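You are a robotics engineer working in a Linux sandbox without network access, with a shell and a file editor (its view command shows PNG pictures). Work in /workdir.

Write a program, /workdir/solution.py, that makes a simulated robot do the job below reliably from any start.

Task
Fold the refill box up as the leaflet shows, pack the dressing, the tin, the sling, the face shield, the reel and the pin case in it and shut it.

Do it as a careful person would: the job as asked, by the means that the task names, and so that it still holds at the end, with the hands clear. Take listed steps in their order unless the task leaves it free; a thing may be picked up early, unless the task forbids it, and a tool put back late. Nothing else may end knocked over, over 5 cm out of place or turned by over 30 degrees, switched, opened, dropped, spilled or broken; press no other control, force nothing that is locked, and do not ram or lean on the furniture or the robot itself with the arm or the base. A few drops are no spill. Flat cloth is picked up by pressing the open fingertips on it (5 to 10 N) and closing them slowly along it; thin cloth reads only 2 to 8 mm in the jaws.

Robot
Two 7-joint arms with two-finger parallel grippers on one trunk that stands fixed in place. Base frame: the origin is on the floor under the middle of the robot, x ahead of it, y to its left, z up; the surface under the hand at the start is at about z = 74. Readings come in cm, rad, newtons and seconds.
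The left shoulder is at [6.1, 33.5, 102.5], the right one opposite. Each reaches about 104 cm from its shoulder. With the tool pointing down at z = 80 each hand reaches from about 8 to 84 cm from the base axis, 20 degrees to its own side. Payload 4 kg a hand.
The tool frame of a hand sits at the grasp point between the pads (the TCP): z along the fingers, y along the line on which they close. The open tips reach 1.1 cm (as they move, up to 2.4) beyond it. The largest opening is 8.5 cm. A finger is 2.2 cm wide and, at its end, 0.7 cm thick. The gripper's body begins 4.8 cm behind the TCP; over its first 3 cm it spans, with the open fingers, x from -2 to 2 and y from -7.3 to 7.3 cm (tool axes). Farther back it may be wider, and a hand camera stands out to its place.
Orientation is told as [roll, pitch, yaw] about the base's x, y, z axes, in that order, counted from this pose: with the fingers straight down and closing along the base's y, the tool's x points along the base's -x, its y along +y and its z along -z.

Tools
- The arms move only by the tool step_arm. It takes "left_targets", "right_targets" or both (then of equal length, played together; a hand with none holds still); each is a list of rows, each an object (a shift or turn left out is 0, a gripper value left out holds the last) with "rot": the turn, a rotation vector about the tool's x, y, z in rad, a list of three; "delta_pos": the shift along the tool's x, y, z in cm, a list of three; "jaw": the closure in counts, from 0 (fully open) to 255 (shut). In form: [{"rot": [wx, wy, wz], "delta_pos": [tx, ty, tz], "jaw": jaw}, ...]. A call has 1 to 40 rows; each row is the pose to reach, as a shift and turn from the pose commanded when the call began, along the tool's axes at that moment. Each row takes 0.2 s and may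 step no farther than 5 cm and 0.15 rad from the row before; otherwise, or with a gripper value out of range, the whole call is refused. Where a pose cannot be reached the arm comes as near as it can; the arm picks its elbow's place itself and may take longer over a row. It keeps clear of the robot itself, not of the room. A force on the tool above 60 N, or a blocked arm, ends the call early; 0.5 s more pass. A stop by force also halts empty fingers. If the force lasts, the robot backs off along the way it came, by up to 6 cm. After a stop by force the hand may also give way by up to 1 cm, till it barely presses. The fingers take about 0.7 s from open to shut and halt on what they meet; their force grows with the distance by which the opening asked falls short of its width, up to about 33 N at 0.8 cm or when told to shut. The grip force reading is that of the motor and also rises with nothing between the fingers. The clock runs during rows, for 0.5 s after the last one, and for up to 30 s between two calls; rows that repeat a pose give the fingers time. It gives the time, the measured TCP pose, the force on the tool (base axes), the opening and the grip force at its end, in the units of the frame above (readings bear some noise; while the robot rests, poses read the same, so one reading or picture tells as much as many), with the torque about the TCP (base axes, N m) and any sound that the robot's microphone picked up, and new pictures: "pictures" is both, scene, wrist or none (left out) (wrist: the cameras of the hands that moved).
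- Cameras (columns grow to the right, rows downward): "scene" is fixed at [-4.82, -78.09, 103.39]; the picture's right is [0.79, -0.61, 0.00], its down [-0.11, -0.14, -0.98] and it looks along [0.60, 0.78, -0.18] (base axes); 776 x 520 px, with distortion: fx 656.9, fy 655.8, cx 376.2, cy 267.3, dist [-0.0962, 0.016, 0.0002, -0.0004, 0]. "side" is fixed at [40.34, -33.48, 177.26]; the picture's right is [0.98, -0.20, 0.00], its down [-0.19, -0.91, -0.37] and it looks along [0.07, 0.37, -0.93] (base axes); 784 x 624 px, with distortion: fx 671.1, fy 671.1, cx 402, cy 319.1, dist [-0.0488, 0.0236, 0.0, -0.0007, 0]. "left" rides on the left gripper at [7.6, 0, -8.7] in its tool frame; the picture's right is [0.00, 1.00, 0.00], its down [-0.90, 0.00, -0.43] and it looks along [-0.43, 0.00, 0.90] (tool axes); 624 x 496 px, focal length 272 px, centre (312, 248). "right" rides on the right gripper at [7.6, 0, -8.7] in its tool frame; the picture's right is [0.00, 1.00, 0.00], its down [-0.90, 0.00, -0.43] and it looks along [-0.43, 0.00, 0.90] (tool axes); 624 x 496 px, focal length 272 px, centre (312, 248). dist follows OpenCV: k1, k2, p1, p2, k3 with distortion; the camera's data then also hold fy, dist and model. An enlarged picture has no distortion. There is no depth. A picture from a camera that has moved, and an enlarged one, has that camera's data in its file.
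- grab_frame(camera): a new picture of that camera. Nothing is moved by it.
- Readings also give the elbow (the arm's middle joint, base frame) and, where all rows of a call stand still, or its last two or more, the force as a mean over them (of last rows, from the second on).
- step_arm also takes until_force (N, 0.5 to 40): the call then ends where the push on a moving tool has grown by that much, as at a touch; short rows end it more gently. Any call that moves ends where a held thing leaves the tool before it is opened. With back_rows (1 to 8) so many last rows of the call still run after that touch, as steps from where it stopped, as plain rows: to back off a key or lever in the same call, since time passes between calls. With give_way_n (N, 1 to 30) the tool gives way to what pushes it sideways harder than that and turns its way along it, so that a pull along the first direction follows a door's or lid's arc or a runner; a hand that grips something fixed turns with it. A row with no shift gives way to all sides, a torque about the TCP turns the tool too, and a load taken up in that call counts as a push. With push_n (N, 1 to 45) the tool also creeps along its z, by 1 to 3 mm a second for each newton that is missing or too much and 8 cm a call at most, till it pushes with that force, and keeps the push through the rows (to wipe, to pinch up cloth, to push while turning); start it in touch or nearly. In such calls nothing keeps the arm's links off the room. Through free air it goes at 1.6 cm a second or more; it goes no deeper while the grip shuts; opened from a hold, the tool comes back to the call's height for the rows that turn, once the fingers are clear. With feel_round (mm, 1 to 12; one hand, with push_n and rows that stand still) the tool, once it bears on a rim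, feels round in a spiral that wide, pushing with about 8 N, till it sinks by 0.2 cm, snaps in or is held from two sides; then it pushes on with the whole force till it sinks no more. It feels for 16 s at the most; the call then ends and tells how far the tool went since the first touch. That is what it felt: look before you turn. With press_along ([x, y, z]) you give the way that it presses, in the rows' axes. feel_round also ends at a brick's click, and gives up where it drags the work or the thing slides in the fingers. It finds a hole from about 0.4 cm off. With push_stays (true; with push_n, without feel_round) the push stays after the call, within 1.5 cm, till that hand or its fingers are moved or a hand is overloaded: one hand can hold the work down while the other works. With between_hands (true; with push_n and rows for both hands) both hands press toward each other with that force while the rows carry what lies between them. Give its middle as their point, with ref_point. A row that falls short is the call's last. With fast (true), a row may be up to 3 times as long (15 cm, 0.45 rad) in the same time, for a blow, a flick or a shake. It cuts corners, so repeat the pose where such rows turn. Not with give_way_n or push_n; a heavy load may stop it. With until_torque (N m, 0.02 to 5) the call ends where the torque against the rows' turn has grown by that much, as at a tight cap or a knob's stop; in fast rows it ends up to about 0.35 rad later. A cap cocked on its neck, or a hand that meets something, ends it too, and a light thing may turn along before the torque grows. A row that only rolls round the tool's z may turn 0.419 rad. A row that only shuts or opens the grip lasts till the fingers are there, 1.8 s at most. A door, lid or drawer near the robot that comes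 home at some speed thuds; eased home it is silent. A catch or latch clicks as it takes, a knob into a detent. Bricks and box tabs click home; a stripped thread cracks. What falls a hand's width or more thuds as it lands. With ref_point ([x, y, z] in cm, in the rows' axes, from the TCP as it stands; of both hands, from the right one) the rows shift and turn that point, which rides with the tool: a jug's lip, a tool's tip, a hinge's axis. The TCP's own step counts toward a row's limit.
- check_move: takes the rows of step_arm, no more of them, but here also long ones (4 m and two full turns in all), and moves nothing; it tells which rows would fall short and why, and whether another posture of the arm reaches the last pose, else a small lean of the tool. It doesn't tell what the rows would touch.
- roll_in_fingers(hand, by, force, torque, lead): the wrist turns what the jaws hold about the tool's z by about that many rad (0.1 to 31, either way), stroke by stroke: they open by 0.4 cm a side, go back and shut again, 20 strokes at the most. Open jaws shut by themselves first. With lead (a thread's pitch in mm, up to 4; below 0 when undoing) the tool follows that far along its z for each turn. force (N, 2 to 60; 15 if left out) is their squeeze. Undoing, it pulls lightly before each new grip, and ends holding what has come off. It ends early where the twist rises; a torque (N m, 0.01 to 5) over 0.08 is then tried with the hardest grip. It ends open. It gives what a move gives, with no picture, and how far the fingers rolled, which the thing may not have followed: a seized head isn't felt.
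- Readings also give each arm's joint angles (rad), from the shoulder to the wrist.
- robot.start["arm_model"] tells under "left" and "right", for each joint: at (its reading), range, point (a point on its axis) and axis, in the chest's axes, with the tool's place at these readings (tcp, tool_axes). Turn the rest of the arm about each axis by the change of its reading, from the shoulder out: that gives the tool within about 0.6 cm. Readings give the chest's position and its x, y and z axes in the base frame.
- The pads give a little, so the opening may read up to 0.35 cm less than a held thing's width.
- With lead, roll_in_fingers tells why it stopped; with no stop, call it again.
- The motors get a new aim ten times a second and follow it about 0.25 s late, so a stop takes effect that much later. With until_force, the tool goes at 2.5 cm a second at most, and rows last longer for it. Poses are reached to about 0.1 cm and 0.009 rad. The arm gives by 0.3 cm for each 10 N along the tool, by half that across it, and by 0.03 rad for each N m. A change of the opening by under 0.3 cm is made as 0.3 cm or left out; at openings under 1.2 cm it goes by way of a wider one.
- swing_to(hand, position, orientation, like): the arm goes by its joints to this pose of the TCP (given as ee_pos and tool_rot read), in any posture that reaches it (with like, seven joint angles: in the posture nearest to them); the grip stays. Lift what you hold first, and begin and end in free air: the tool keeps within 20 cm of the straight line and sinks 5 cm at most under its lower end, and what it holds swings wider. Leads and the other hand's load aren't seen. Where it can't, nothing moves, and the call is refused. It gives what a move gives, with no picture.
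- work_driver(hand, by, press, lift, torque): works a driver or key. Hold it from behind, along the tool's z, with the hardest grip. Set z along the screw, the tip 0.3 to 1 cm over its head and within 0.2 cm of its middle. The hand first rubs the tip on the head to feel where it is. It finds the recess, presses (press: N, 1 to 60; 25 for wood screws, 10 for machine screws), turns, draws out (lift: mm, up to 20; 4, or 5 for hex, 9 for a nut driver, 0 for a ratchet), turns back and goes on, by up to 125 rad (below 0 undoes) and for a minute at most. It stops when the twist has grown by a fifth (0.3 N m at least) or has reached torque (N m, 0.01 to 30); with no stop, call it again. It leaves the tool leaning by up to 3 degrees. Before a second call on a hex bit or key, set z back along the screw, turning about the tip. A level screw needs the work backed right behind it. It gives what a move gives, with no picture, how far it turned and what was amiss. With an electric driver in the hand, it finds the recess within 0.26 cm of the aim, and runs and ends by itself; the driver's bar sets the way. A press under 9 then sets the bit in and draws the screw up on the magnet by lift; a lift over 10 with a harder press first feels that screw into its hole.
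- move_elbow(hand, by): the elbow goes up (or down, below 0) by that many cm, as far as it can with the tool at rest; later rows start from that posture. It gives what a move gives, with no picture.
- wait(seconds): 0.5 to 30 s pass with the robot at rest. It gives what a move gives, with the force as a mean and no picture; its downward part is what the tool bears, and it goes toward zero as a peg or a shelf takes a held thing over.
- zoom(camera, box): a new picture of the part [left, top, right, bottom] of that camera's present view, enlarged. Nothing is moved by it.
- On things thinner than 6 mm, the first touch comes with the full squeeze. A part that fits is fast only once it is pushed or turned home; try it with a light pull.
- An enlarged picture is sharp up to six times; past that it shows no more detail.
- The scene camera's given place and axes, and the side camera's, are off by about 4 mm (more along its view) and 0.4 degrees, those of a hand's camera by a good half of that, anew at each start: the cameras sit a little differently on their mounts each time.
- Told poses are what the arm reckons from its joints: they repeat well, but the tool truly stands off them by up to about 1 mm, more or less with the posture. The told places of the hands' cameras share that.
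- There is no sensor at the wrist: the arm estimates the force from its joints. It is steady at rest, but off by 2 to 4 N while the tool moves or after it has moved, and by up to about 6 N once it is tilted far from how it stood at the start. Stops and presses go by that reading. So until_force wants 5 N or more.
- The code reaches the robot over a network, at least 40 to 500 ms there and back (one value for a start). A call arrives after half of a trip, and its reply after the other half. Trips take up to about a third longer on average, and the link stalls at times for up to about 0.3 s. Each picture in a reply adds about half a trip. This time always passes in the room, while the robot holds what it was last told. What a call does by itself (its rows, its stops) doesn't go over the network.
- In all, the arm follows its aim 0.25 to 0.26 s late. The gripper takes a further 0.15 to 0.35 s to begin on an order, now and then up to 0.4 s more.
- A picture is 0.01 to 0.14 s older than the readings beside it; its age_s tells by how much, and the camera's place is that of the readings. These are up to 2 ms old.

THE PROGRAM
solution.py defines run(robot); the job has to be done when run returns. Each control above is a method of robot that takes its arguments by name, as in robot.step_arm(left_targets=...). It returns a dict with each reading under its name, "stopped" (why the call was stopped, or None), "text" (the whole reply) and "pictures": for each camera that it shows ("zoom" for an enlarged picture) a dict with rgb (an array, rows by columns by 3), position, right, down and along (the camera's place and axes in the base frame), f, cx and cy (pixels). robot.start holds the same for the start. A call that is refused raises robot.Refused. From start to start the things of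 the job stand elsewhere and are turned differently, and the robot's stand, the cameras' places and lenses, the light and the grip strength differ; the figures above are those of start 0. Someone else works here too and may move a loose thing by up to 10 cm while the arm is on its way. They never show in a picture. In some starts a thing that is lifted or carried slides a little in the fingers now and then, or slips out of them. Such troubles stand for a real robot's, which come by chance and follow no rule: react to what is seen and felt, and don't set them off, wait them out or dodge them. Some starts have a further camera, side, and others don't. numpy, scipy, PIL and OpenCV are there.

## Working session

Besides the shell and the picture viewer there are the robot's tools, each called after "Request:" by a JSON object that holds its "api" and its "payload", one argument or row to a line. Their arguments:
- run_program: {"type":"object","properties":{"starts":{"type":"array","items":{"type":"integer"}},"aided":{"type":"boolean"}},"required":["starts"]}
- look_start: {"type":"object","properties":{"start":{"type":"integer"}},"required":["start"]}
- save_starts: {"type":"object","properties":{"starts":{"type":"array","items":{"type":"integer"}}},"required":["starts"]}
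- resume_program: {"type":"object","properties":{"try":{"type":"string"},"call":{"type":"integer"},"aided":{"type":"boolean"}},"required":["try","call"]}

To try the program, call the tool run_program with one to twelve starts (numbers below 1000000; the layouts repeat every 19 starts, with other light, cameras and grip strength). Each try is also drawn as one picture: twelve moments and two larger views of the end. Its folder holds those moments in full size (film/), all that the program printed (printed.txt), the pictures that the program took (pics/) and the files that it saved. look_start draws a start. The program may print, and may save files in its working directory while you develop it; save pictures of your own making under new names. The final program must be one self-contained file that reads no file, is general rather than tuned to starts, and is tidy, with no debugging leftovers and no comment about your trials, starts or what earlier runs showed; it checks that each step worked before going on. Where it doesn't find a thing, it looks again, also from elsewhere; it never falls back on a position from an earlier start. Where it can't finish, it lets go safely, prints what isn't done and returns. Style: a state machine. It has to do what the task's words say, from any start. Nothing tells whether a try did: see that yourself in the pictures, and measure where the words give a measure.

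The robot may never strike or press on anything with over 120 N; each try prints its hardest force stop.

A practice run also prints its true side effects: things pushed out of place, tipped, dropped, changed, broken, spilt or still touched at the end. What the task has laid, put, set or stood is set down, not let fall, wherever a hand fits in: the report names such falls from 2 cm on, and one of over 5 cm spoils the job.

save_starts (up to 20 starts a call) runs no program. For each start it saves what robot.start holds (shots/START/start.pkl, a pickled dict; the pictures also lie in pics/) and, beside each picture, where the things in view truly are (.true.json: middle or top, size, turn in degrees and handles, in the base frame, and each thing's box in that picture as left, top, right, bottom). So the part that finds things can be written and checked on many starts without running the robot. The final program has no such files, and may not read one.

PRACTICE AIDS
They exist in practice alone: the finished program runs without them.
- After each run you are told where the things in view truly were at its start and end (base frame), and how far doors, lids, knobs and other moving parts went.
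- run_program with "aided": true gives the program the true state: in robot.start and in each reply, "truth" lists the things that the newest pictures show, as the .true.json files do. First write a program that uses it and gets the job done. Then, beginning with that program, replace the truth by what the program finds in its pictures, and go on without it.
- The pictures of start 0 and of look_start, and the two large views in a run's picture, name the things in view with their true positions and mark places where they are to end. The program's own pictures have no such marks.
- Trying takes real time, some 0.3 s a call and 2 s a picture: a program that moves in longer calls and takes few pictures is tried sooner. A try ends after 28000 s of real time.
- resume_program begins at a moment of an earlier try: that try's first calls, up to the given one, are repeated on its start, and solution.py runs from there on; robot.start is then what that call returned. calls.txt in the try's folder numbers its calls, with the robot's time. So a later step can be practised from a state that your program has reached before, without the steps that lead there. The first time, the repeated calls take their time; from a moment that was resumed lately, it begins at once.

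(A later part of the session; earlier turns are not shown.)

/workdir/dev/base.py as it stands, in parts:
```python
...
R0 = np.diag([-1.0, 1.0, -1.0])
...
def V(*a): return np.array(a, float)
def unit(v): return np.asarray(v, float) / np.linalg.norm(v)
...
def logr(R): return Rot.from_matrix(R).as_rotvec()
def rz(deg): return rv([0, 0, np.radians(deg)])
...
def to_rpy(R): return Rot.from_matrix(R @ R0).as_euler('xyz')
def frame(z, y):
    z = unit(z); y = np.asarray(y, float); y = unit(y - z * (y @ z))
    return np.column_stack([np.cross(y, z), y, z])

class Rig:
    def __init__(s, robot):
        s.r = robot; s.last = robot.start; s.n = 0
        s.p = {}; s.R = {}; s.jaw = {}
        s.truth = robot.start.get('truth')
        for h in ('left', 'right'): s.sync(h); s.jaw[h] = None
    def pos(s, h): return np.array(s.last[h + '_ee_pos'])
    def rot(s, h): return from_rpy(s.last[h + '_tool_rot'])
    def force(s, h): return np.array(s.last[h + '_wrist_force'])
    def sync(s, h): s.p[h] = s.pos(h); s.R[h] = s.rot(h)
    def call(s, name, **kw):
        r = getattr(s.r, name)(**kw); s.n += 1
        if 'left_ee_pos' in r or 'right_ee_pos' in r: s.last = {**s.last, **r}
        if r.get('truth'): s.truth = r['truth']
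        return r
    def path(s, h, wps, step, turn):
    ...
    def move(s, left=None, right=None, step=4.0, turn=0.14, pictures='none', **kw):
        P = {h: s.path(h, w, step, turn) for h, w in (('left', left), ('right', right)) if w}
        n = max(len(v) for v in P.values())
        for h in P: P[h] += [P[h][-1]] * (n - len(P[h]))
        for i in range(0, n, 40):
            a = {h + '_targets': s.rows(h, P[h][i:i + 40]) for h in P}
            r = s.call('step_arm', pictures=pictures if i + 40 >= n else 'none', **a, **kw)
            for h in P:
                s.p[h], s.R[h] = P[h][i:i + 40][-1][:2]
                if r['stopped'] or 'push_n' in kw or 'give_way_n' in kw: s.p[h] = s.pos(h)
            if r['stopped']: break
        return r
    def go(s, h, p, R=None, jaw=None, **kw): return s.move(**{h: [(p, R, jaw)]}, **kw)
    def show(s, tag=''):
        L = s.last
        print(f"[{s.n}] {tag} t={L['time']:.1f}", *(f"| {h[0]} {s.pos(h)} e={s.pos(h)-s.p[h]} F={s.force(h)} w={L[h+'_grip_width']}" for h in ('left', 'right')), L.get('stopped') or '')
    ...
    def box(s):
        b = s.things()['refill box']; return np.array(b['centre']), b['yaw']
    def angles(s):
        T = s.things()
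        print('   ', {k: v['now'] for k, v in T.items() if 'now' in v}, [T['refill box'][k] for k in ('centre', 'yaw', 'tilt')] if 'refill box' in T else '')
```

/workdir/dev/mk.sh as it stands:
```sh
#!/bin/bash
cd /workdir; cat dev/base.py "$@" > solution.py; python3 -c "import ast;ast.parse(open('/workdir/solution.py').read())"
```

Request:
{"api": "run_program", "payload": {
  "starts": [0],
  "aided": true
}}

```text
start 0: the program ran to its end; ended at 8 s after 12 calls; force stops 0; side effects: none; picture: runs/004_start0/film.png
truly, at the start (base frame, cm): refill box middle [48.3, 12.1, 74.1], turned -80.0 degrees; dressing middle [43.2, -13.2, 75.3], turned 68.0 degrees; refill box inside top [48.4, 12.1, 74.3], turned -80.0 degrees; tin middle [39.4, -21.8, 75.3], turned 61.0 degrees; sling middle [51.1, -16.7, 75.4], turned 71.0 degrees; face shield middle [58.9, -20.1, 75.3], turned 63.0 degrees; reel middle [47.3, -25.3, 75.2], turned 64.0 degrees; pin case middle [55.1, -28.7, 75.2], turned 67.0 degrees; refill box back wall middle [58.2, 13.8, 74.1], turned to -0.0 degrees (shut 90.0, open 0.0); refill box right side middle [50.6, -0.9, 74.1], turned to 0.0 degrees (shut 90.0, open 0.0); refill box right back ear middle [60.5, 0.9, 74.1], turned to 0.0 degrees (shut 90.0, open 0.0); refill box front wall middle [38.3, 10.3, 74.1], turned to -0.0 degrees (shut 90.0, open 0.0); refill box lid middle [67.7, 15.5, 74.1], turned to 0.0 degrees (shut 90.0, open 0.0); refill box left side middle [46.0, 25.0, 74.1], turned to 0.0 degrees (shut 90.0, open 0.0); refill box left back ear middle [55.9, 26.7, 74.1], turned to 0.0 degrees (shut 90.0, open 0.0); refill box wall top middle [35.5, 9.8, 74.1], turned to -0.0 degrees (shut 90.0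, open 0.0)
truly, at the end (base frame, cm): refill box middle [48.3, 12.1, 74.1], turned -80.0 degrees; dressing middle [43.2, -13.2, 75.3], turned 68.0 degrees; refill box inside top [48.4, 12.1, 74.3], turned -80.0 degrees; tin middle [39.4, -21.8, 75.3], turned 61.0 degrees; sling middle [51.1, -16.7, 75.4], turned 71.0 degrees; face shield middle [58.9, -20.1, 75.3], turned 63.0 degrees; reel middle [47.3, -25.3, 75.2], turned 64.0 degrees; pin case middle [55.1, -28.7, 75.2], turned 67.0 degrees; refill box back wall middle [58.2, 13.8, 74.1], turned to -0.0 degrees (shut 90.0, open 0.0); refill box right back ear middle [60.5, 0.9, 74.1], turned to 0.0 degrees (shut 90.0, open 0.0); refill box lid middle [67.7, 15.5, 74.1], turned to 0.0 degrees (shut 90.0, open 0.0); refill box right side middle [50.6, -0.9, 74.1], turned to 0.0 degrees (shut 90.0, open 0.0); refill box left back ear middle [55.9, 26.7, 74.1], turned to 0.0 degrees (shut 90.0, open 0.0); refill box left side middle [46.0, 25.0, 74.1], turned to 0.0 degrees (shut 90.0, open 0.0); refill box front wall middle [38.3, 10.3, 74.1], turned to -0.0 degrees (shut 90.0, open 0.0); refill box right lid wing middle [70.1, 3.7, 74.1], turned to 0.0 degrees (shut 90.0, open 0.0)
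truly, parts that move: refill box back wall turns from 90 (shut) to 0 (open) degrees: -0 at the start, -0 to -0 on the way, -0 at the end; refill box right side turns from 90 (shut) to 0 (open) degrees: 0 at the start, 0 to 0 on the way, 0 at the end; refill box right back ear turns from 90 (shut) to 0 (open) degrees: 0 at the start, 0 to 0 on the way, 0 at the end; refill box front wall turns from 90 (shut) to 0 (open) degrees: -0 at the start, -0 to -0 on the way, -0 at the end; refill box lid turns from 90 (shut) to 0 (open) degrees: 0 at the start, 0 to 0 on the way, 0 at the end; refill box left side turns from 90 (shut) to 0 (open) degrees: 0 at the start, 0 to 0 on the way, 0 at the end; refill box left back ear turns from 90 (shut) to 0 (open) degrees: 0 at the start, 0 to 0 on the way, 0 at the end; refill box wall top turns from 90 (shut) to 0 (open) degrees: -0 at the start, -0 to -0 on the way, -0 at the end
ist'> [{'name': 'refill box', 'centre': [48.3, 12.1, 74.1], 'size': [21.3, 15.3, 0.3], 'yaw': -80.0, 'tilt': 0, 'foot_top_z': [74.0, 74.3]}, {'name': 'dressing', 'centre': [43.2, -13.2, 75.3], 'size': [6.6, 4.4, 1.8], 'yaw': 68.0, 'tilt': 0, 'foot_top_z': [74.4, 76.2]}, {'name': 'refill box inside', 'top'
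[1]  t=1.6 | l [54.26 12.66 92.95] e=[-0.11  0.04 -0.03] F=[-0.5  0.4  0.5] w=8.53 | r [ 49.62 -38.39  98.98] e=[0.   0.   0.01] F=[-0.5  0.6 -0.5] w=8.53 
    {'back wall': -0.0, 'right back ear': 0.0, 'lid': 0.0, 'right side': 0.0, 'left back ear': 0.0, 'left side': 0.0, 'front wall': -0.0, 'right lid wing': 0.0} [[48.3, 12.1, 74.1], -80.0, 0]
time: 1.6
left_ee_pos: [54.26, 12.66, 92.95]
left_tool_rot: [-0.005, 0.449, -0.004]
left_wrist_force: [-0.5, 0.4, 0.5]
left_torque: [0.09, -0.04, 0.16]
left_grip_width: 8.53
left_grasp_force: 0.0
left_joint angles: [0.141, 0.998, -0.522, 0.813, 0.213, 1.801, 2.618]
left_elbow: [40.9, 28.7, 125.5]
right_ee_pos: [49.62, -38.39, 98.98]
right_tool_rot: [0.0, -0.002, 0.0]
right_wrist_force: [-0.5, 0.6, -0.5]
right_torque: [-0.09, -0.03, 0.0]
right_grip_width: 8.53
right_grasp_force: 0.2
right_joint angles: [0.49, 0.456, 0.916, 1.623, -0.377, 1.25, -2.644]
right_elbow: [23.11, -24.8, 140.0]
left joints allow a turn about the tool's z of: [0.524, -6.283]
chest position: [-0.01, 0.0, 102.48]
chest axes: [[1.0, 0.0, 0.0], [0.0, 1.0, 0.0], [0.0, 0.0, 1.0]]
[8]  t=4.7 | l [54.27 12.67 92.96] e=[-0.1   0.05 -0.02] F=[-0.6  1.4  0.1] w=8.53 | r [ 29.97 -39.99  89.97] e=[-0.03  0.01 -0.03] F=[1.6 0.  0.5] w=8.53 
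[11]  t=8.0 | l [54.26 12.68 92.97] e=[-0.11  0.06 -0.01] F=[-0.3  1.3 -0.2] w=8.53 | r [ 29.97 -40.02  90.  ] e=[-0.03 -0.02  0.  ] F=[-0.1  0.   0.1] w=0.0 
time: 8.0
left_ee_pos: [54.26, 12.68, 92.97]
left_tool_rot: [-0.005, 0.447, -0.002]
left_wrist_force: [-0.3, 1.3, -0.2]
left_torque: [-0.06, 0.01, 0.21]
left_grip_width: 8.53
left_grasp_force: 0.1
left_joint angles: [0.141, 0.998, -0.522, 0.815, 0.215, 1.799, 2.618]
left_elbow: [40.9, 28.69, 125.6]
right_ee_pos: [29.97, -40.02, 90.0]
right_tool_rot: [-0.004, -0.002, 0.918]
right_wrist_force: [-0.1, 0.0, 0.1]
right_torque: [0.05, 0.05, 0.01]
right_grip_width: 0.0
right_grasp_force: 27.1
right_joint angles: [0.703, 0.133, 1.114, 2.346, -0.178, 0.742, -1.686]
right_elbow: [11.21, -29.68, 144.07]
right joints allow a turn about the tool's z of: [2.793, -4.887]
chest position: [-0.02, 0.0, 102.48]
chest axes: [[1.0, 0.0, 0.0001], [0.0, 1.0, 0.0], [-0.0001, 0.0, 1.0]]
```

```bash
cd /workdir; ls runs/004_start0/pics/; cat > dev/rect.py <<'E'
import json,cv2,numpy as np,sys,glob
def load(p):
    c=json.load(open(p.replace('.png','.json'))); c['rgb']=cv2.imread(p); return c
def proj(c,P):
    d=P-np.array(c['position']); z=d@np.array(c['along'])
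    x=d@np.array(c['right'])/z; y=d@np.array(c['down'])/z
    if 'dist' in c:
        k1,k2,p1,p2,k3=c['dist']; r=x*x+y*y; f=1+k1*r+k2*r*r
        x,y=x*f+2*p1*x*y+p2*(r+2*x*x),y*f+p1*(r+2*y*y)+2*p2*x*y
    return c['f']*x+c['cx'],c.get('fy',c['f'])*y+c['cy']
def rect(c,cen,yaw,z,xr,yr,s):
    X,Y=np.meshgrid(np.arange(xr[0],xr[1],1/s),np.arange(yr[1],yr[0],-1/s)); a=np.radians(yaw)
    P=np.stack([cen[0]+X*np.cos(a)-Y*np.sin(a),cen[1]+X*np.sin(a)+Y*np.cos(a),X*0+z],-1)
    u,v=proj(c,P)
    return cv2.remap(c['rgb'],u.astype('f4')-.5,v.astype('f4')-.5,cv2.INTER_LINEAR)
E
python3 - <<'E'
import sys; sys.path.insert(0,'dev')
from rect import *
fs=sorted(glob.glob('runs/004_start0/pics/*.png')); print(fs)
out=None
for f in [x for x in fs if 'left' in x][1:]+[x for x in fs if 'zoom' in x][:6]:
    im=rect(load(f),(48.27,12.07),-79.8,74.28,(-18,18),(-21,33),24)
    if out is None: out=im
    m=cv2.erode((im.sum(2)>0).astype('u1'),np.ones((5,5)))>0; out[m]=im[m]
for x in range(-15,18,5): cv2.line(out,((x+18)*24,0),((x+18)*24,12),(0,255,255)); cv2.putText(out,str(x),((x+18)*24,25),0,.5,(0,255,255))
for y in range(-20,33,5): cv2.line(out,(0,(33-y)*24),(12,(33-y)*24),(0,255,255)); cv2.putText(out,str(y),(14,(33-y)*24),0,.5,(0,255,255))
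cv2.imwrite('tmp/a.png',out)
z=[x for x in fs if 'zoom' in x][6:]
cv2.imwrite('tmp/b.png',cv2.convertScaleAbs(np.hstack([cv2.imread(f) for f in z]),alpha=2))
E
```

```text
000_left.json
000_left.png
000_right.json
000_right.png
000_scene.json
000_scene.png
000_side.json
000_side.png
001_left.json
001_left.png
002_zoom.json
002_zoom.png
003_zoom.json
003_zoom.png
004_zoom.json
004_zoom.png
005_zoom.json
005_zoom.png
006_zoom.json
006_zoom.png
007_zoom.json
007_zoom.png
009_scene.json
009_scene.png
010_zoom.json
010_zoom.png
012_zoom.json
012_zoom.png
['runs/004_start0/pics/000_left.png', 'runs/004_start0/pics/000_right.png', 'runs/004_start0/pics/000_scene.png', 'runs/004_start0/pics/000_side.png', 'runs/004_start0/pics/001_left.png', 'runs/004_start0/pics/002_zoom.png', 'runs/004_start0/pics/003_zoom.png', 'runs/004_start0/pics/004_zoom.png', 'runs/004_start0/pics/005_zoom.png', 'runs/004_start0/pics/006_zoom.png', 'runs/004_start0/pics/007_zoom.png', 'runs/004_start0/pics/009_scene.png', 'runs/004_start0/pics/010_zoom.png', 'runs/004_start0/pics/012_zoom.png']
```

View /workdir/tmp/a.png

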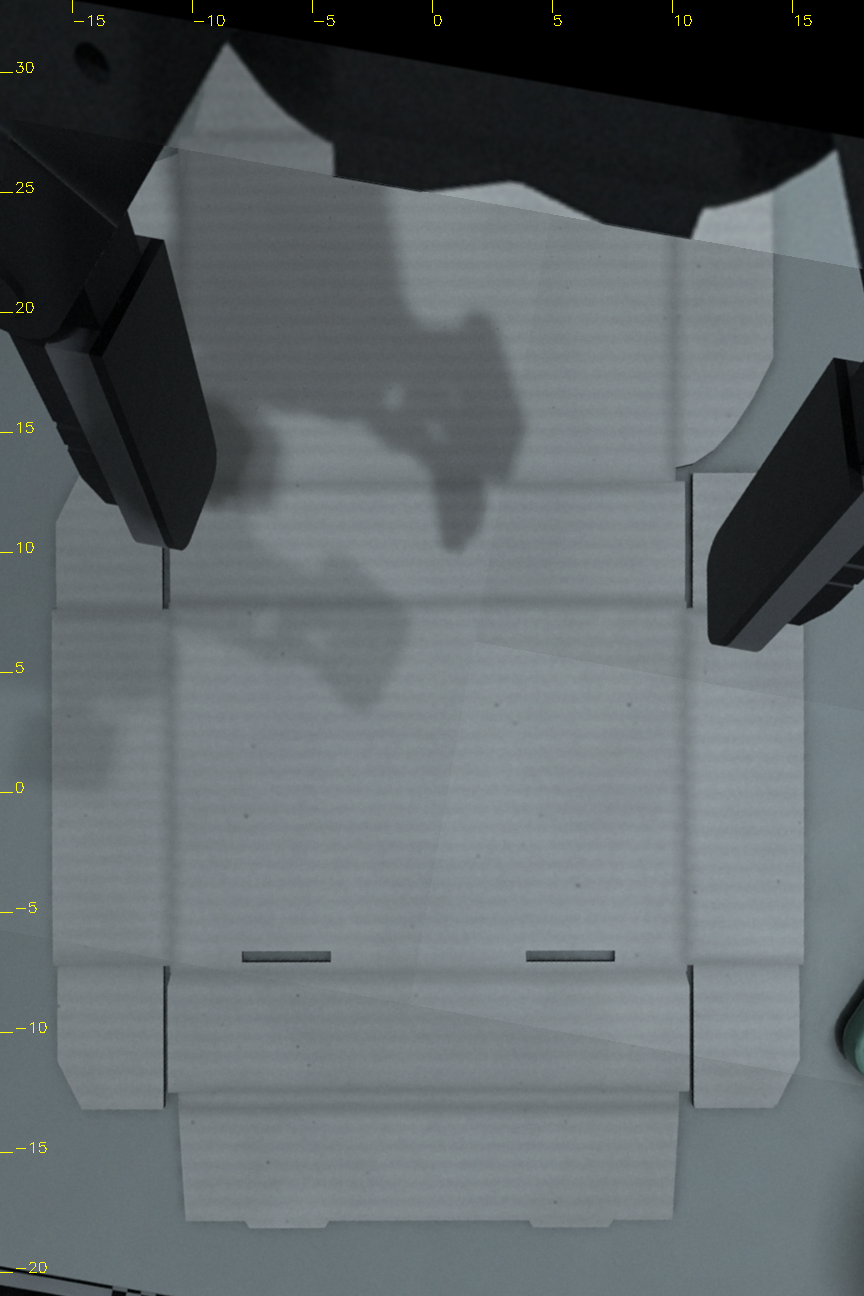

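View /workdir/tmp/b.png

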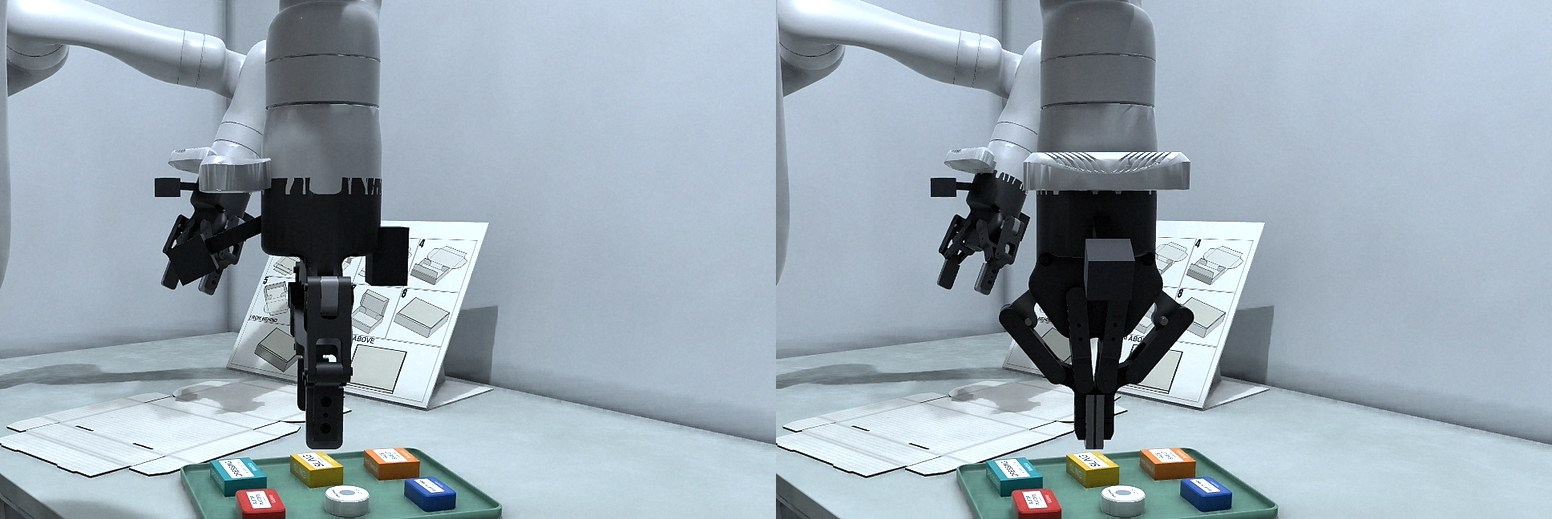

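```bash
cd /workdir; cat > dev/e2.py <<'E'
def run(robot):
    g = Rig(robot)
    c, yaw = g.box(); B = rz(yaw); c[2] = 74.0
    W = lambda x, y, z: c + B @ V(x, y, z)
    TIP = 2.4
    RL = rz(yaw + 90) @ R0
    RR = rz(yaw + 90) @ R0
    g.move(left=[(W(-4, 0, 10), RL, 255), (W(-4, 0, 4), RL)], right=[(W(13, -14.2, 20), RR, 255), (W(13, -14.2, 4), RR)]); g.show('above')
    g.go('left', W(-4, 0, 1.5), until_force=6); g.show('touch L')
    g.move(left=[(g.p['left'], None)] * 5, push_n=15, push_stays=True); g.show('press L')
    g.go('right', W(13, -14.2, 1.5), until_force=6); g.show('touch R')
    z = g.pos('right')[2]
    for dz in (0.0, 0.05, 0.1, 0.15, 0.2):
        p = W(13, -14.2, 0); p[2] = z + dz
        g.go('right', p); g.show('up %.2f' % dz)
    g.call('zoom', camera='scene', box=[170, 280, 330, 390])
    z0 = z + 0.1 - 74
    for y in (-13.4, -13.2, -13.1, -13.0, -12.9):
        g.go('right', W(13, y - 1.1, z0)); g.show('in %.2f' % y); g.angles()
    L = 5.6
    for a in (5, 10, 20, 30, 45, 60):
        t = np.radians(a)
        g.go('right', W(13, -7.33 - L * np.cos(t) - 1.1, z0 + L * np.sin(t)), step=0.5); g.show('arc %d' % a); g.angles()
    g.call('zoom', camera='scene', box=[170, 280, 330, 390]); g.angles()
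    g.go('right', g.p['right'] + B @ V(0, -4, 2)); g.show('off'); g.angles()
    g.call('zoom', camera='scene', box=[170, 280, 330, 390]); g.angles()
E
sed -i 's/-14.2/-15.2/g' dev/e2.py; dev/mk.sh dev/e2.py
```

```text
(no output)
```

Request:
{"api": "run_program", "payload": {
  "starts": [0],
  "aided": true
}}

```text
start 0: the program ran to its end; ended at 24 s after 24 calls; force stops 0; side effects: rf is still touched; picture: runs/005_start0/film.png
truly, at the start (base frame, cm): refill box middle [48.3, 12.1, 74.1], turned -80.0 degrees; dressing middle [43.2, -13.2, 75.3], turned 68.0 degrees; refill box inside top [48.4, 12.1, 74.3], turned -80.0 degrees; tin middle [39.4, -21.8, 75.3], turned 61.0 degrees; sling middle [51.1, -16.7, 75.4], turned 71.0 degrees; face shield middle [58.9, -20.1, 75.3], turned 63.0 degrees; reel middle [47.3, -25.3, 75.2], turned 64.0 degrees; pin case middle [55.1, -28.7, 75.2], turned 67.0 degrees; refill box back wall middle [58.2, 13.8, 74.1], turned to -0.0 degrees (shut 90.0, open 0.0); refill box right side middle [50.6, -0.9, 74.1], turned to 0.0 degrees (shut 90.0, open 0.0); refill box right back ear middle [60.5, 0.9, 74.1], turned to 0.0 degrees (shut 90.0, open 0.0); refill box front wall middle [38.3, 10.3, 74.1], turned to -0.0 degrees (shut 90.0, open 0.0); refill box lid middle [67.7, 15.5, 74.1], turned to 0.0 degrees (shut 90.0, open 0.0); refill box left side middle [46.0, 25.0, 74.1], turned to 0.0 degrees (shut 90.0, open 0.0); refill box left back ear middle [55.9, 26.7, 74.1], turned to 0.0 degrees (shut 90.0, open 0.0); refill box wall top middle [35.5, 9.8, 74.1], turned to -0.0 degrees (shut 90.0, open 0.0)
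truly, at the end (base frame, cm): refill box middle [48.5, 12.1, 74.1], turned -79.0 degrees; dressing middle [43.2, -13.2, 75.3], turned 68.0 degrees; refill box inside top [48.6, 12.1, 74.3], turned -79.0 degrees; tin middle [39.4, -21.8, 75.3], turned 61.0 degrees; sling middle [51.1, -16.7, 75.4], turned 71.0 degrees; face shield middle [58.9, -20.1, 75.3], turned 63.0 degrees; reel middle [47.3, -25.3, 75.2], turned 64.0 degrees; pin case middle [55.1, -28.7, 75.2], turned 67.0 degrees; refill box left side middle [46.0, 24.9, 74.1], turned to 0.0 degrees (shut 90.0, open 0.0); refill box right front ear middle [40.8, -2.7, 74.2], turned to 0.1 degrees (shut 90.0, open 0.0); refill box back wall middle [58.4, 13.9, 74.1], turned to 0.0 degrees (shut 90.0, open 0.0); refill box front wall middle [38.5, 10.2, 74.2], turned to 0.0 degrees (shut 90.0, open 0.0); refill box wall top middle [35.8, 9.6, 74.2], turned to -0.0 degrees (shut 90.0, open 0.0); refill box left back ear middle [55.9, 26.8, 74.2], turned to 0.0 degrees (shut 90.0, open 0.0); refill box left front ear middle [36.0, 23.0, 74.2], turned to 0.0 degrees (shut 90.0, open 0.0); refill box inner wall middle [33.1, 9.1, 74.2], turned to -0.0 degrees (shut 90.0, open 0.0)
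truly, parts that move: refill box back wall turns from 90 (shut) to 0 (open) degrees: -0 at the start, -0 to -0 on the way, 0 at the end; refill box right side turns from 90 (shut) to 0 (open) degrees: 0 at the start, 0 to 0 on the way, 0 at the end; refill box right back ear turns from 90 (shut) to 0 (open) degrees: 0 at the start, 0 to 0 on the way, 0 at the end; refill box front wall turns from 90 (shut) to 0 (open) degrees: -0 at the start, -0 to -0 on the way, 0 at the end; refill box lid turns from 90 (shut) to 0 (open) degrees: 0 at the start, 0 to 0 on the way, 0 at the end; refill box left side turns from 90 (shut) to 0 (open) degrees: 0 at the start, 0 to 0 on the way, 0 at the end; refill box left back ear turns from 90 (shut) to 0 (open) degrees: 0 at the start, 0 to 0 on the way, 0 at the end; refill box wall top turns from 90 (shut) to 0 (open) degrees: -0 at the start, -0 to -0 on the way, -0 at the end
0.14 -0.03 -0.02] F=[-1.6  2.  13.7] w=0.0 | r [36.75 -3.15 77.41] e=[-0.07 -0.03 -0.05] F=[-2.4 -1.1 -1.1] w=0.0 
    {'right front ear': 8.8, 'left side': 0.0, 'back wall': 0.0, 'front wall': 0.0, 'inner wall': -0.0, 'wall top': -0.0, 'left back ear': 0.0, 'left front ear': 0.0} [[48.4, 12.1, 74.1], -79.0, 0]
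[18] arc 20 t=19.3 | l [47.74 15.98 76.65] e=[ 0.15 -0.02 -0.02] F=[-2.2  1.3 15.7] w=0.0 | r [37.11 -3.   78.44] e=[0.04 0.08 0.03] F=[ 0.7  0.1 -1.3] w=0.0 
    {'right front ear': 0.1, 'left side': 0.0, 'back wall': 0.0, 'front wall': 0.0, 'wall top': -0.0, 'inner wall': -0.0, 'left back ear': 0.0, 'left front ear': 0.0} [[48.5, 12.1, 74.1], -79.0, 0]
[19] arc 30 t=20.3 | l [47.74 15.98 76.65] e=[ 0.15 -0.02 -0.02] F=[-2.1  1.2 15.7] w=0.0 | r [37.47 -3.01 79.29] e=[-0.01 -0.    0.  ] F=[ 0.9 -1.5 -1. ] w=0.0 
    {'right front ear': 0.1, 'left side': 0.0, 'back wall': 0.0, 'front wall': 0.0, 'wall top': -0.0, 'left back ear': 0.0, 'inner wall': -0.0, 'left front ear': 0.0} [[48.5, 12.1, 74.1], -79.0, 0]
[20] arc 45 t=21.6 | l [47.74 15.98 76.65] e=[ 0.15 -0.02 -0.02] F=[-2.2  1.3 15.7] w=0.0 | r [38.33 -2.84 80.45] e=[-0.03  0.01  0.  ] F=[-0.6 -1.4 -1.8] w=0.0 
    {'right front ear': 0.1, 'left side': 0.0, 'back wall': 0.0, 'front wall': 0.0, 'wall top': -0.0, 'left back ear': 0.0, 'left front ear': 0.0, 'right side': 0.0} [[48.5, 12.1, 74.1], -79.0, 0]
[21] arc 60 t=22.8 | l [47.74 15.97 76.65] e=[ 0.15 -0.03 -0.02] F=[-2.3  1.2 15.9] w=0.0 | r [39.49 -2.7  81.31] e=[-0.01 -0.05 -0.03] F=[-0.9 -0.5 -0.5] w=0.0 
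    {'right front ear': 0.1, 'left side': 0.0, 'back wall': 0.0, 'front wall': 0.0, 'right side': 0.0, 'wall top': -0.0, 'left back ear': 0.0, 'left front ear': 0.0} [[48.5, 12.1, 74.1], -79.0, 0]
    {'right front ear': 0.1, 'left side': 0.0, 'back wall': 0.0, 'front wall': 0.0, 'right side': 0.0, 'wall top': -0.0, 'left back ear': 0.0, 'left front ear': 0.0} [[48.5, 12.1, 74.1], -79.0, 0]
[23] off t=24.0 | l [47.74 15.97 76.65] e=[ 0.15 -0.03 -0.02] F=[-2.   1.3 15.8] w=0.0 | r [35.52 -3.33 83.36] e=[-0.04  0.02  0.02] F=[ 1.5 -1.3 -0.4] w=0.0 
    {'left side': 0.0, 'right front ear': 0.1, 'back wall': 0.0, 'front wall': 0.0, 'wall top': -0.0, 'left back ear': 0.0, 'left front ear': 0.0, 'inner wall': -0.0} [[48.5, 12.1, 74.1], -79.0, 0]
    {'left side': 0.0, 'right front ear': 0.1, 'back wall': 0.0, 'front wall': 0.0, 'wall top': -0.0, 'left back ear': 0.0, 'left front ear': 0.0, 'inner wall': -0.0} [[48.5, 12.1, 74.1], -79.0, 0]
```

```bash
cd /workdir; cut -c1-190 runs/005_start0/printed.txt | head -24; ls runs/005_start0
```

```text
[1] above t=3.4 | l [47.55 16.03 78.05] e=[-0.06 -0.01  0.05] F=[-0.3  1.2 -0.6] w=0.0 | r [35.59 -3.36 77.96] e=[ 0.   -0.02 -0.04] F=[ 1.4 -0.4 -0.6] w=0.0 
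[2] touch L t=4.9 | l [47.58 16.01 76.69] e=[0. 0. 0.] F=[-0.8  0.8  1.3] w=0.0 | r [35.58 -3.36 78.  ] e=[-0.01 -0.02  0.  ] F=[ 1.2 -0.2 -0.3] w=0.0 stopped in row 1 (left hand): the force
[3] press L t=6.5 | l [47.59 16.   76.67] e=[0. 0. 0.] F=[-4.3  2.4 15. ] w=0.0 | r [35.56 -3.36 78.01] e=[-0.03 -0.02  0.01] F=[ 1.3 -0.2 -0.3] w=0.0 
[4] touch R t=8.2 | l [47.6  15.99 76.67] e=[ 0.01 -0.01  0.  ] F=[-4.1  2.5 15.2] w=0.0 | r [35.61 -3.38 76.39] e=[0. 0. 0.] F=[ 0.6 -0.4  0.7] w=0.0 stopped in row 1 (right hand): the forc
[5] up 0.00 t=9.0 | l [47.6  15.99 76.67] e=[ 0.01 -0.01  0.  ] F=[-4.2  2.2 15.2] w=0.0 | r [35.6  -3.37 76.39] e=[ 0.01 -0.03  0.  ] F=[ 0.7 -0.1  0.5] w=0.0 
[6] up 0.05 t=9.8 | l [47.6  15.99 76.67] e=[ 0.01 -0.01  0.  ] F=[-3.9  2.2 15.1] w=0.0 | r [35.6  -3.37 76.39] e=[ 0.01 -0.03 -0.05] F=[ 0.6 -0.3  0.5] w=0.0 
[7] up 0.10 t=10.6 | l [47.6  15.99 76.67] e=[ 0.01 -0.01  0.  ] F=[-4.   2.3 15.3] w=0.0 | r [35.51 -3.31 76.52] e=[-0.08  0.03  0.03] F=[ 1.1  0.1 -0.3] w=0.0 
[8] up 0.15 t=11.4 | l [47.6  15.99 76.67] e=[ 0.01 -0.01  0.  ] F=[-4.   2.3 15.1] w=0.0 | r [35.52 -3.31 76.51] e=[-0.07  0.03 -0.03] F=[ 1.1  0.  -0.2] w=0.0 
[9] up 0.20 t=12.4 | l [47.6  15.99 76.67] e=[ 0.01 -0.01  0.  ] F=[-3.9  2.3 14.9] w=0.0 | r [35.56 -3.3  76.55] e=[-0.03  0.04 -0.04] F=[ 0.6  0.5 -0.5] w=0.0 
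[11] in -13.40 t=13.4 | l [47.61 15.99 76.67] e=[ 0.02 -0.01  0.  ] F=[-3.8  2.4 14.8] w=0.0 | r [36.18 -3.21 76.47] e=[-0.1   0.01 -0.02] F=[ 0.2  0.6 -0.3] w=0.0 
    {'right front ear': -0.0, 'left side': 0.0, 'back wall': 0.0, 'front wall': -0.0, 'inner wall': -0.0, 'wall top': -0.0, 'left back ear': 0.0, 'left front ear': 0.0} [[48.3, 12.0, 74.1], 
[12] in -13.20 t=14.2 | l [47.61 15.99 76.67] e=[ 0.02 -0.01  0.  ] F=[-4.   2.3 15.1] w=0.0 | r [36.37 -3.15 76.5 ] e=[-0.1   0.04  0.01] F=[-1.1  1.  -0.6] w=0.0 
    {'right front ear': -0.0, 'left side': 0.0, 'back wall': 0.0, 'front wall': -0.0, 'inner wall': -0.0, 'wall top': -0.0, 'left back ear': 0.0, 'left front ear': 0.0} [[48.3, 12.0, 74.1], 
[13] in -13.10 t=15.0 | l [47.63 15.98 76.66] e=[ 0.04 -0.02 -0.01] F=[-3.1  1.8 14.8] w=0.0 | r [36.47 -3.2  76.51] e=[-0.1  -0.03  0.02] F=[-2.1 -0.1 -0.9] w=0.0 
    {'right front ear': 0.0, 'left side': 0.0, 'back wall': 0.0, 'front wall': 0.0, 'inner wall': -0.0, 'wall top': -0.0, 'left back ear': 0.0, 'left front ear': 0.0} [[48.3, 12.0, 74.1], -8
[14] in -13.00 t=15.9 | l [47.67 15.99 76.66] e=[ 0.08 -0.01 -0.01] F=[-2.   1.9 14.2] w=0.0 | r [36.55 -3.16 76.5 ] e=[-0.12 -0.01  0.01] F=[-3.2 -0.4 -0.2] w=0.0 
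    {'right front ear': -0.0, 'left side': 0.0, 'back wall': 0.0, 'front wall': 0.0, 'inner wall': -0.0, 'wall top': -0.0, 'left back ear': 0.0, 'left front ear': 0.0} [[48.4, 12.0, 74.1], -
[15] in -12.90 t=16.7 | l [47.71 15.98 76.65] e=[ 0.12 -0.02 -0.02] F=[-1.7  1.7 13.8] w=0.0 | r [36.65 -3.15 76.52] e=[-0.12 -0.02  0.03] F=[-3.5 -0.3 -0.1] w=0.0 
    {'right front ear': -0.0, 'left side': 0.0, 'back wall': 0.0, 'front wall': 0.0, 'inner wall': -0.0, 'wall top': -0.0, 'left back ear': 0.0, 'left front ear': 0.0} [[48.4, 12.1, 74.1], -
[16] arc 5 t=17.5 | l [47.72 15.98 76.65] e=[ 0.13 -0.02 -0.02] F=[-1.5  1.9 13.7] w=0.0 | r [36.67 -3.15 76.9 ] e=[-0.09 -0.01 -0.08] F=[-2.1 -0.6 -0.9] w=0.0 
    {'right front ear': 3.9, 'left side': 0.0, 'back wall': 0.0, 'front wall': 0.0, 'inner wall': -0.0, 'wall top': -0.0, 'left back ear': 0.0, 'left front ear': 0.0} [[48.4, 12.1, 74.1], -7
[17] arc 10 t=18.3 | l [47.73 15.97 76.65] e=[ 0.14 -0.03 -0.02] F=[-1.6  2.  13.7] w=0.0 | r [36.75 -3.15 77.41] e=[-0.07 -0.03 -0.05] F=[-2.4 -1.1 -1.1] w=0.0 
    {'right front ear': 8.8, 'left side': 0.0, 'back wall': 0.0, 'front wall': 0.0, 'inner wall': -0.0, 'wall top': -0.0, 'left back ear': 0.0, 'left front ear': 0.0} [[48.4, 12.1, 74.1], -7
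[18] arc 20 t=19.3 | l [47.74 15.98 76.65] e=[ 0.15 -0.02 -0.02] F=[-2.2  1.3 15.7] w=0.0 | r [37.11 -3.   78.44] e=[0.04 0.08 0.03] F=[ 0.7  0.1 -1.3] w=0.0 
calls.txt
film
film.png
pics
printed.txt
solution.py
```

```bash
cd /workdir; python3 - <<'E'
s=open('dev/base.py').read()
s=s.replace("class Rig:","""_log = None
def log(*a):
    global _log
    if _log is None: _log = open('log.txt', 'w')
    print(*a, file=_log, flush=True)

class Rig:""")
i=s.index("    def show(")
s=s[:i]+'''    def show(s, tag='', hands=('left', 'right'), parts=None):
        L = s.last
        log(f"[{s.n}] {tag} t={L['time']:.0f}", *(f"|{h[0]} e={s.pos(h)-s.p[h]} F={s.force(h)}" for h in hands), (L.get('stopped') or '')[:60], s.angles(parts), s.sound())
    def sound(s):
        return ' '.join(l for l in s.last['text'].split('\\n') if 'sound' in l or 'click' in l or 'hear' in l)
    def things(s):
        return {x['name'].replace('refill box ', ''): x for x in s.truth}
    def box(s):
        b = s.things()['refill box']; return np.array(b['centre']), b['yaw']
    def angles(s, parts=None):
        if not s.truth: return ''
        T = s.things()
        ab = lambda k: ''.join(w[0] for w in k.split()).upper()
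        t = ' '.join(f"{ab(k)}={v['now']:.0f}" for k, v in sorted(T.items()) if 'now' in v and abs(v['now']) > .5)
        b = T.get('refill box')
        return t + (f" box={b['centre']},{b['yaw']:.0f},{b['tilt']}" if b else '')
'''
open('dev/base.py','w').write(s)
E
cat > dev/e3.py <<'E'
def run(robot):
    g = Rig(robot)
    c, yaw = g.box(); B = rz(yaw); c[2] = 74.0
    W = lambda x, y, z: c + B @ V(x, y, z)
    RL = rz(yaw + 90) @ R0
    # tip pose helper: tip = centre of the closed fingertips
    T = lambda tip, R: (tip - R[:, 2] * 2.39, R)
    RR = B @ frame([0, np.sin(.17), -np.cos(.17)], [0, 1, 0])
    g.move(left=[(W(-4, 0, 10), RL, 255), (W(-4, 0, 3.5), RL)], right=[T(W(13, -15, 18), RR) + (255,), T(W(13, -15, 1), RR)]); g.show('above')
    g.go('left', W(-4, 0, 1.5), until_force=6); g.show('touch L')
    g.move(left=[(g.p['left'], None)] * 5, push_n=20, push_stays=True); g.show('press L')
    g.go('right', *T(W(13, -15, -1), RR), until_force=6); g.show('touch R')
    z0 = (g.pos('right') + RR[:, 2] * 2.39)[2] - 74 + 0.03; log(z0)
    P = lambda r, a, dz=0: T(W(13, -7.33 - r * np.cos(np.radians(a)) - 0.7, z0 + dz + r * np.sin(np.radians(a))), RR)
    g.move(right=[P(5.5, 0)], step=.5); g.show('in', ['right'])
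    for r, a in ((5.45, 5), (5.35, 10), (5.1, 20), (4.8, 30)):
        g.move(right=[P(r, a)], step=0.5); g.show('arc %d' % a, ['right'])
    g.call('zoom', camera='scene', box=[240, 300, 370, 387])
    for a in (45, 60, 75, 90, 105, 120):
        g.move(right=[P(4.5, b) for b in range(a - 15, a + 1, 5)], step=0.5); g.show('arc %d' % a, ['right'])
        g.move(right=[P(4.5, b) for b in range(a - 5, max(a - 60, 5), -10)]); g.show('   back', ['right'])
    g.call('wait', seconds=10); g.show('wait')
    g.call('zoom', camera='scene', box=[240, 300, 370, 387])
    g.move(right=[(V(22, -45, 98), rz(-37.6) @ R0, 100)]); g.show('pic')
    g.call('zoom', camera='scene', box=[420, 190, 640, 337])
    g.move(right=[(V(22, -45, 98), rz(52.4) @ R0, 100)]); g.show('pic')
    g.call('zoom', camera='scene', box=[380, 160, 680, 360])
E
dev/mk.sh dev/e3.py
```

```text
(no output)
```

Request:
{"api": "run_program", "payload": {
  "starts": [0],
  "aided": true
}}

```text
start 0: the program ran to its end; ended at 56 s after 28 calls; force stops 0; side effects: rf is still touched; picture: runs/006_start0/film.png
truly, at the start (base frame, cm): refill box middle [48.3, 12.1, 74.1], turned -80.0 degrees; dressing middle [43.2, -13.2, 75.3], turned 68.0 degrees; refill box inside top [48.4, 12.1, 74.3], turned -80.0 degrees; tin middle [39.4, -21.8, 75.3], turned 61.0 degrees; sling middle [51.1, -16.7, 75.4], turned 71.0 degrees; face shield middle [58.9, -20.1, 75.3], turned 63.0 degrees; reel middle [47.3, -25.3, 75.2], turned 64.0 degrees; pin case middle [55.1, -28.7, 75.2], turned 67.0 degrees; refill box back wall middle [58.2, 13.8, 74.1], turned to -0.0 degrees (shut 90.0, open 0.0); refill box right side middle [50.6, -0.9, 74.1], turned to 0.0 degrees (shut 90.0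, open 0.0); refill box right back ear middle [60.5, 0.9, 74.1], turned to 0.0 degrees (shut 90.0, open 0.0); refill box front wall middle [38.3, 10.3, 74.1], turned to -0.0 degrees (shut 90.0, open 0.0); refill box lid middle [67.7, 15.5, 74.1], turned to 0.0 degrees (shut 90.0, open 0.0); refill box left side middle [46.0, 25.0, 74.1], turned to 0.0 degrees (shut 90.0, open 0.0); refill box left back ear middle [55.9, 26.7, 74.1], turned to 0.0 degrees (shut 90.0, open 0.0); refill box wall top middle [35.5, 9.8, 74.1], turned to -0.0 degrees (shut 90.0, open 0.0)
truly, at the end (base frame, cm): refill box middle [48.3, 12.0, 74.1], turned -80.0 degrees; dressing middle [43.2, -13.2, 75.3], turned 68.0 degrees; refill box inside top [48.5, 12.1, 74.3], turned -80.0 degrees; tin middle [39.4, -21.8, 75.3], turned 61.0 degrees; sling middle [51.1, -16.7, 75.4], turned 71.0 degrees; face shield middle [58.9, -20.1, 75.3], turned 63.0 degrees; reel middle [47.3, -25.3, 75.2], turned 64.0 degrees; pin case middle [55.1, -28.7, 75.2], turned 67.0 degrees; refill box left side middle [46.0, 24.9, 74.1], turned to 0.0 degrees (shut 90.0, open 0.0); refill box back wall middle [58.3, 13.8, 74.1], turned to 0.0 degrees (shut 90.0, open 0.0); refill box front wall middle [38.4, 10.3, 74.1], turned to -0.0 degrees (shut 90.0, open 0.0); refill box left back ear middle [56.0, 26.7, 74.1], turned to 0.0 degrees (shut 90.0, open 0.0); refill box wall top middle [35.6, 9.8, 74.2], turned to -0.0 degrees (shut 90.0, open 0.0); refill box left front ear middle [35.9, 23.1, 74.2], turned to -0.0 degrees (shut 90.0, open 0.0); refill box inner wall middle [32.9, 9.3, 74.2], turned to -0.0 degrees (shut 90.0, open 0.0); refill box right side middle [50.6, -0.9, 74.1], turned to 0.0 degrees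 (shut 90.0, open 0.0)
truly, parts that move: refill box back wall turns from 90 (shut) to 0 (open) degrees: -0 at the start, -0 to -0 on the way, 0 at the end; refill box right side turns from 90 (shut) to 0 (open) degrees: 0 at the start, 0 to 0 on the way, 0 at the end; refill box right back ear turns from 90 (shut) to 0 (open) degrees: 0 at the start, 0 to 0 on the way, 0 at the end; refill box front wall turns from 90 (shut) to 0 (open) degrees: -0 at the start, -0 to -0 on the way, -0 at the end; refill box lid turns from 90 (shut) to 0 (open) degrees: 0 at the start, 0 to 0 on the way, 0 at the end; refill box left side turns from 90 (shut) to 0 (open) degrees: 0 at the start, 0 to 0 on the way, 0 at the end; refill box left back ear turns from 90 (shut) to 0 (open) degrees: 0 at the start, 0 to 0 on the way, 0 at the end; refill box wall top turns from 90 (shut) to 0 (open) degrees: -0 at the start, -0 to -0 on the way, -0 at the end
```

```bash
cd /workdir; d=$(ls -d runs/* | tail -1); ls $d $d/pics; cat $d/log.txt
```

```text
runs/006_start0:
calls.txt
film
film.png
log.txt
pics
printed.txt
solution.py

runs/006_start0/pics:
000_left.json
000_left.png
000_right.json
000_right.png
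000_scene.json
000_scene.png
000_side.json
000_side.png
012_zoom.json
012_zoom.png
031_zoom.json
031_zoom.png
033_zoom.json
033_zoom.png
036_zoom.json
036_zoom.png
[1] above t=3 |l e=[-0.12 -0.01  0.01] F=[-0.4  0.7  1.3] |r e=[  5.39 -13.61  18.8 ] F=[ 0.  -1.5 -0.1]   box=[48.3, 12.1, 74.1],-80,0 
[2] touch L t=4 |l e=[0. 0. 0.] F=[-1.2  0.6  1. ] |r e=[  5.4  -13.66  18.8 ] F=[-0.2 -1.9 -0.1] stopped in row 1 (left hand): the force on the tool changed   box=[48.3, 12.1, 74.1],-80,0 
[3] press L t=6 |l e=[0. 0. 0.] F=[-5.5  2.8 19.8] |r e=[  5.36 -13.66  18.81] F=[-0.2 -1.9 -0.1]   box=[48.3, 12.1, 74.1],-80,0 
[4] touch R t=7 |l e=[0. 0. 0.] F=[-5.6  3.  19.4] |r e=[  5.35 -13.76  18.82] F=[ 1.4 -1.5  0.4]   box=[48.3, 12.1, 74.1],-80,0 
17.854452407086157
[5] in t=9 |r e=[  3.99 -13.91   2.4 ] F=[ 0.4 -0.6 -0.5]   box=[48.3, 12.1, 74.1],-80,0 
[6] arc 5 t=10 |r e=[  3.96 -13.91   2.38] F=[-0.8 -0.6  0. ]   box=[48.3, 12.1, 74.1],-80,0 
[7] arc 10 t=11 |r e=[  3.87 -14.     2.  ] F=[-0.4 -0.6  0.2]   box=[48.3, 12.1, 74.1],-80,0 
[8] arc 20 t=12 |r e=[  3.51 -14.05   1.59] F=[-0.3  0.   0.1]   box=[48.3, 12.1, 74.1],-80,0 
[9] arc 30 t=13 |r e=[  3.02 -14.12   1.15] F=[-0.2 -0.1 -0.7]   box=[48.3, 12.1, 74.1],-80,0 
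[11] arc 45 t=14 |r e=[  2.37 -14.16   0.44] F=[ 0.  -0.8  0.1]   box=[48.3, 12.1, 74.1],-80,0 
[12]    back t=16 |r e=[  2.59 -14.86   0.55] F=[ 1.7 -0.3  0.5]   box=[48.3, 12.0, 74.1],-80,0 
[13] arc 60 t=18 |r e=[  1.5  -14.22  -0.08] F=[ 0.  -0.9  0.1]   box=[48.3, 12.0, 74.1],-80,0 
[14]    back t=20 |r e=[  2.   -15.45   0.05] F=[ 1.3 -1.1 -0.3]   box=[48.3, 12.0, 74.1],-80,0 
[15] arc 75 t=22 |r e=[  0.6  -14.37  -0.38] F=[-1.2 -1.7 -0.5]   box=[48.3, 12.0, 74.1],-80,0 
[16]    back t=24 |r e=[  1.42 -16.01  -0.25] F=[ 0.6 -2.   1.8]   box=[48.3, 12.0, 74.1],-80,0 
[17] arc 90 t=27 |r e=[ -0.31 -14.45  -0.56] F=[ 0.9 -1.5  0.6]   box=[48.3, 12.0, 74.1],-80,0 
[18]    back t=28 |r e=[  0.68 -16.47  -0.39] F=[ 0.9 -2.  -0.3]   box=[48.3, 12.0, 74.1],-80,0 
[19] arc 105 t=31 |r e=[ -1.19 -14.54  -0.42] F=[ 1.3 -1.   0.5]   box=[48.3, 12.0, 74.1],-80,0 
[20]    back t=33 |r e=[ -0.14 -16.67  -0.31] F=[ 0.7 -1.7 -0.1]   box=[48.3, 12.0, 74.1],-80,0 
[21] arc 120 t=36 |r e=[ -2.01 -14.62  -0.13] F=[ 1.5 -2.   0.2]   box=[48.3, 12.0, 74.1],-80,0 
[22]    back t=38 |r e=[ -0.99 -16.72  -0.07] F=[-0.6 -1.1  0. ]   box=[48.3, 12.0, 74.1],-80,0 
[23] wait t=48 |l e=[ 0.05 -0.03  0.  ] F=[-4.3  2.2 20.7] |r e=[ -0.98 -16.75  -0.04] F=[-0.3 -1.2 -0.3]   box=[48.3, 12.0, 74.1],-80,0 
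[25] pic t=52 |l e=[ 0.04 -0.04  0.  ] F=[-4.1  2.1 20.8] |r e=[ 25.92 -19.68   2.04] F=[ 1.4 -0.5  0.6]   box=[48.3, 12.0, 74.1],-80,0 
[27] pic t=55 |l e=[ 0.04 -0.04  0.  ] F=[-3.9  2.2 20.6] |r e=[ 25.95 -19.69   2.02] F=[ 0.4 -1.4 -0.5]   box=[48.3, 12.0, 74.1],-80,0 
```

```bash
cd /workdir; cat >> dev/base.py <<'E'

def skew_rot(a, t):
    K = np.array([[0, -a[2], a[1]], [a[2], 0, -a[0]], [-a[1], a[0], 0]])
    return np.eye(3) + np.sin(t) * K + (1 - np.cos(t)) * K @ K
class Kin:
    def __init__(s, start, h):
        m = start['arm_model'][h]; o = np.array(start['chest position']); A = np.array(start['chest axes']).T
        s.at = np.array(m['at']); s.lo, s.hi = np.array(m['range']).T
        s.pt = np.array(m['point']) @ A.T + o; s.ax = np.array([unit(a) for a in np.array(m['axis']) @ A.T])
        s.tcp = A @ m['tcp'] + o
        u, _, vt = np.linalg.svd(A @ np.array(m['tool_axes']).T); s.R = u @ vt
    def fk(s, q):
        R = np.eye(3); t = np.zeros(3); pts = []; axs = []
        for a, p, d in zip(s.ax, s.pt, q - s.at):
            pts.append(R @ p + t); axs.append(R @ a)
            r = skew_rot(a, d); t = t + R @ (p - r @ p); R = R @ r
        return R @ s.tcp + t, R @ s.R, np.array(pts), np.array(axs)
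    def ik(s, p, R, q, iters=60):
        q = np.array(q, float)
        for _ in range(iters):
            x, Q, pts, axs = s.fk(q)
            e = np.r_[(p - x) / 30, logr(R @ Q.T)]
            if np.abs(e).max() < 1e-3: return q, True
            J = np.vstack([np.cross(axs, x - pts).T / 30, axs.T])
            d = J.T @ np.linalg.solve(J @ J.T + 2e-3 * np.eye(6), e)
            q = np.clip(q + d * min(1, .4 / np.abs(d).max()), s.lo + .03, s.hi - .03)
        return q, False
E
python3 - <<'E'
s=open('/workdir/dev/base.py').read()
s=s.replace("""            if r['stopped']: break
        return r""","""                if np.linalg.norm(s.p[h] - s.pos(h)) > 1.5 or np.linalg.norm(logr(s.R[h].T @ s.rot(h))) > .12:
                    log('SHORT', h, [l for l in r['text'].split('\\n') if ':' not in l[:22]]); s.sync(h); raise RuntimeError('short')
            if r['stopped']: break
        return r""")
open('/workdir/dev/base.py','w').write(s)
s=open('/workdir/dev/e3.py').read()
s=s.replace("-np.cos(.17)], [0, 1, 0])","-np.cos(.17)], [0, -1, 0])")
s=s.replace("g.move(right=[(V(22, -45, 98), rz(-37.6) @ R0, 100)])","g.move(right=[(g.p['right'] + V(0, 0, 10), None), (V(22, -45, 98), rz(52.4) @ R0, 100)])").replace("g.move(right=[(V(22, -45, 98), rz(52.4) @ R0, 100)])","g.move(right=[(V(22, -45, 98), rz(142.4) @ R0, 100)])").replace("[420, 190, 640, 337]","[380, 160, 680, 360]")
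open('/workdir/dev/e3.py','w').write(s)
E
python3 - <<'E'
exec(open('/workdir/dev/base.py').read())
s=pickle.load(open('/workdir/shots/0/start.pkl','rb'))
k=Kin(s,'right'); B=rz(-80)
for y in (1,-1):
    R=B @ frame([0, np.sin(.17), -np.cos(.17)], [0, y, 0]); print(to_rpy(R), k.ik(V(36,-3,77),R,k.at))
E
dev/mk.sh dev/e3.py
```

```text
[ 0.17  0.   -1.4 ] (array([ 1.69,  1.5 ,  1.73,  2.11, -1.52,  1.53, -3.02]), False)
[-0.17  0.    1.75] (array([ 1.09,  0.66,  0.33,  2.08, -0.31,  0.31, -1.96]), True)
```

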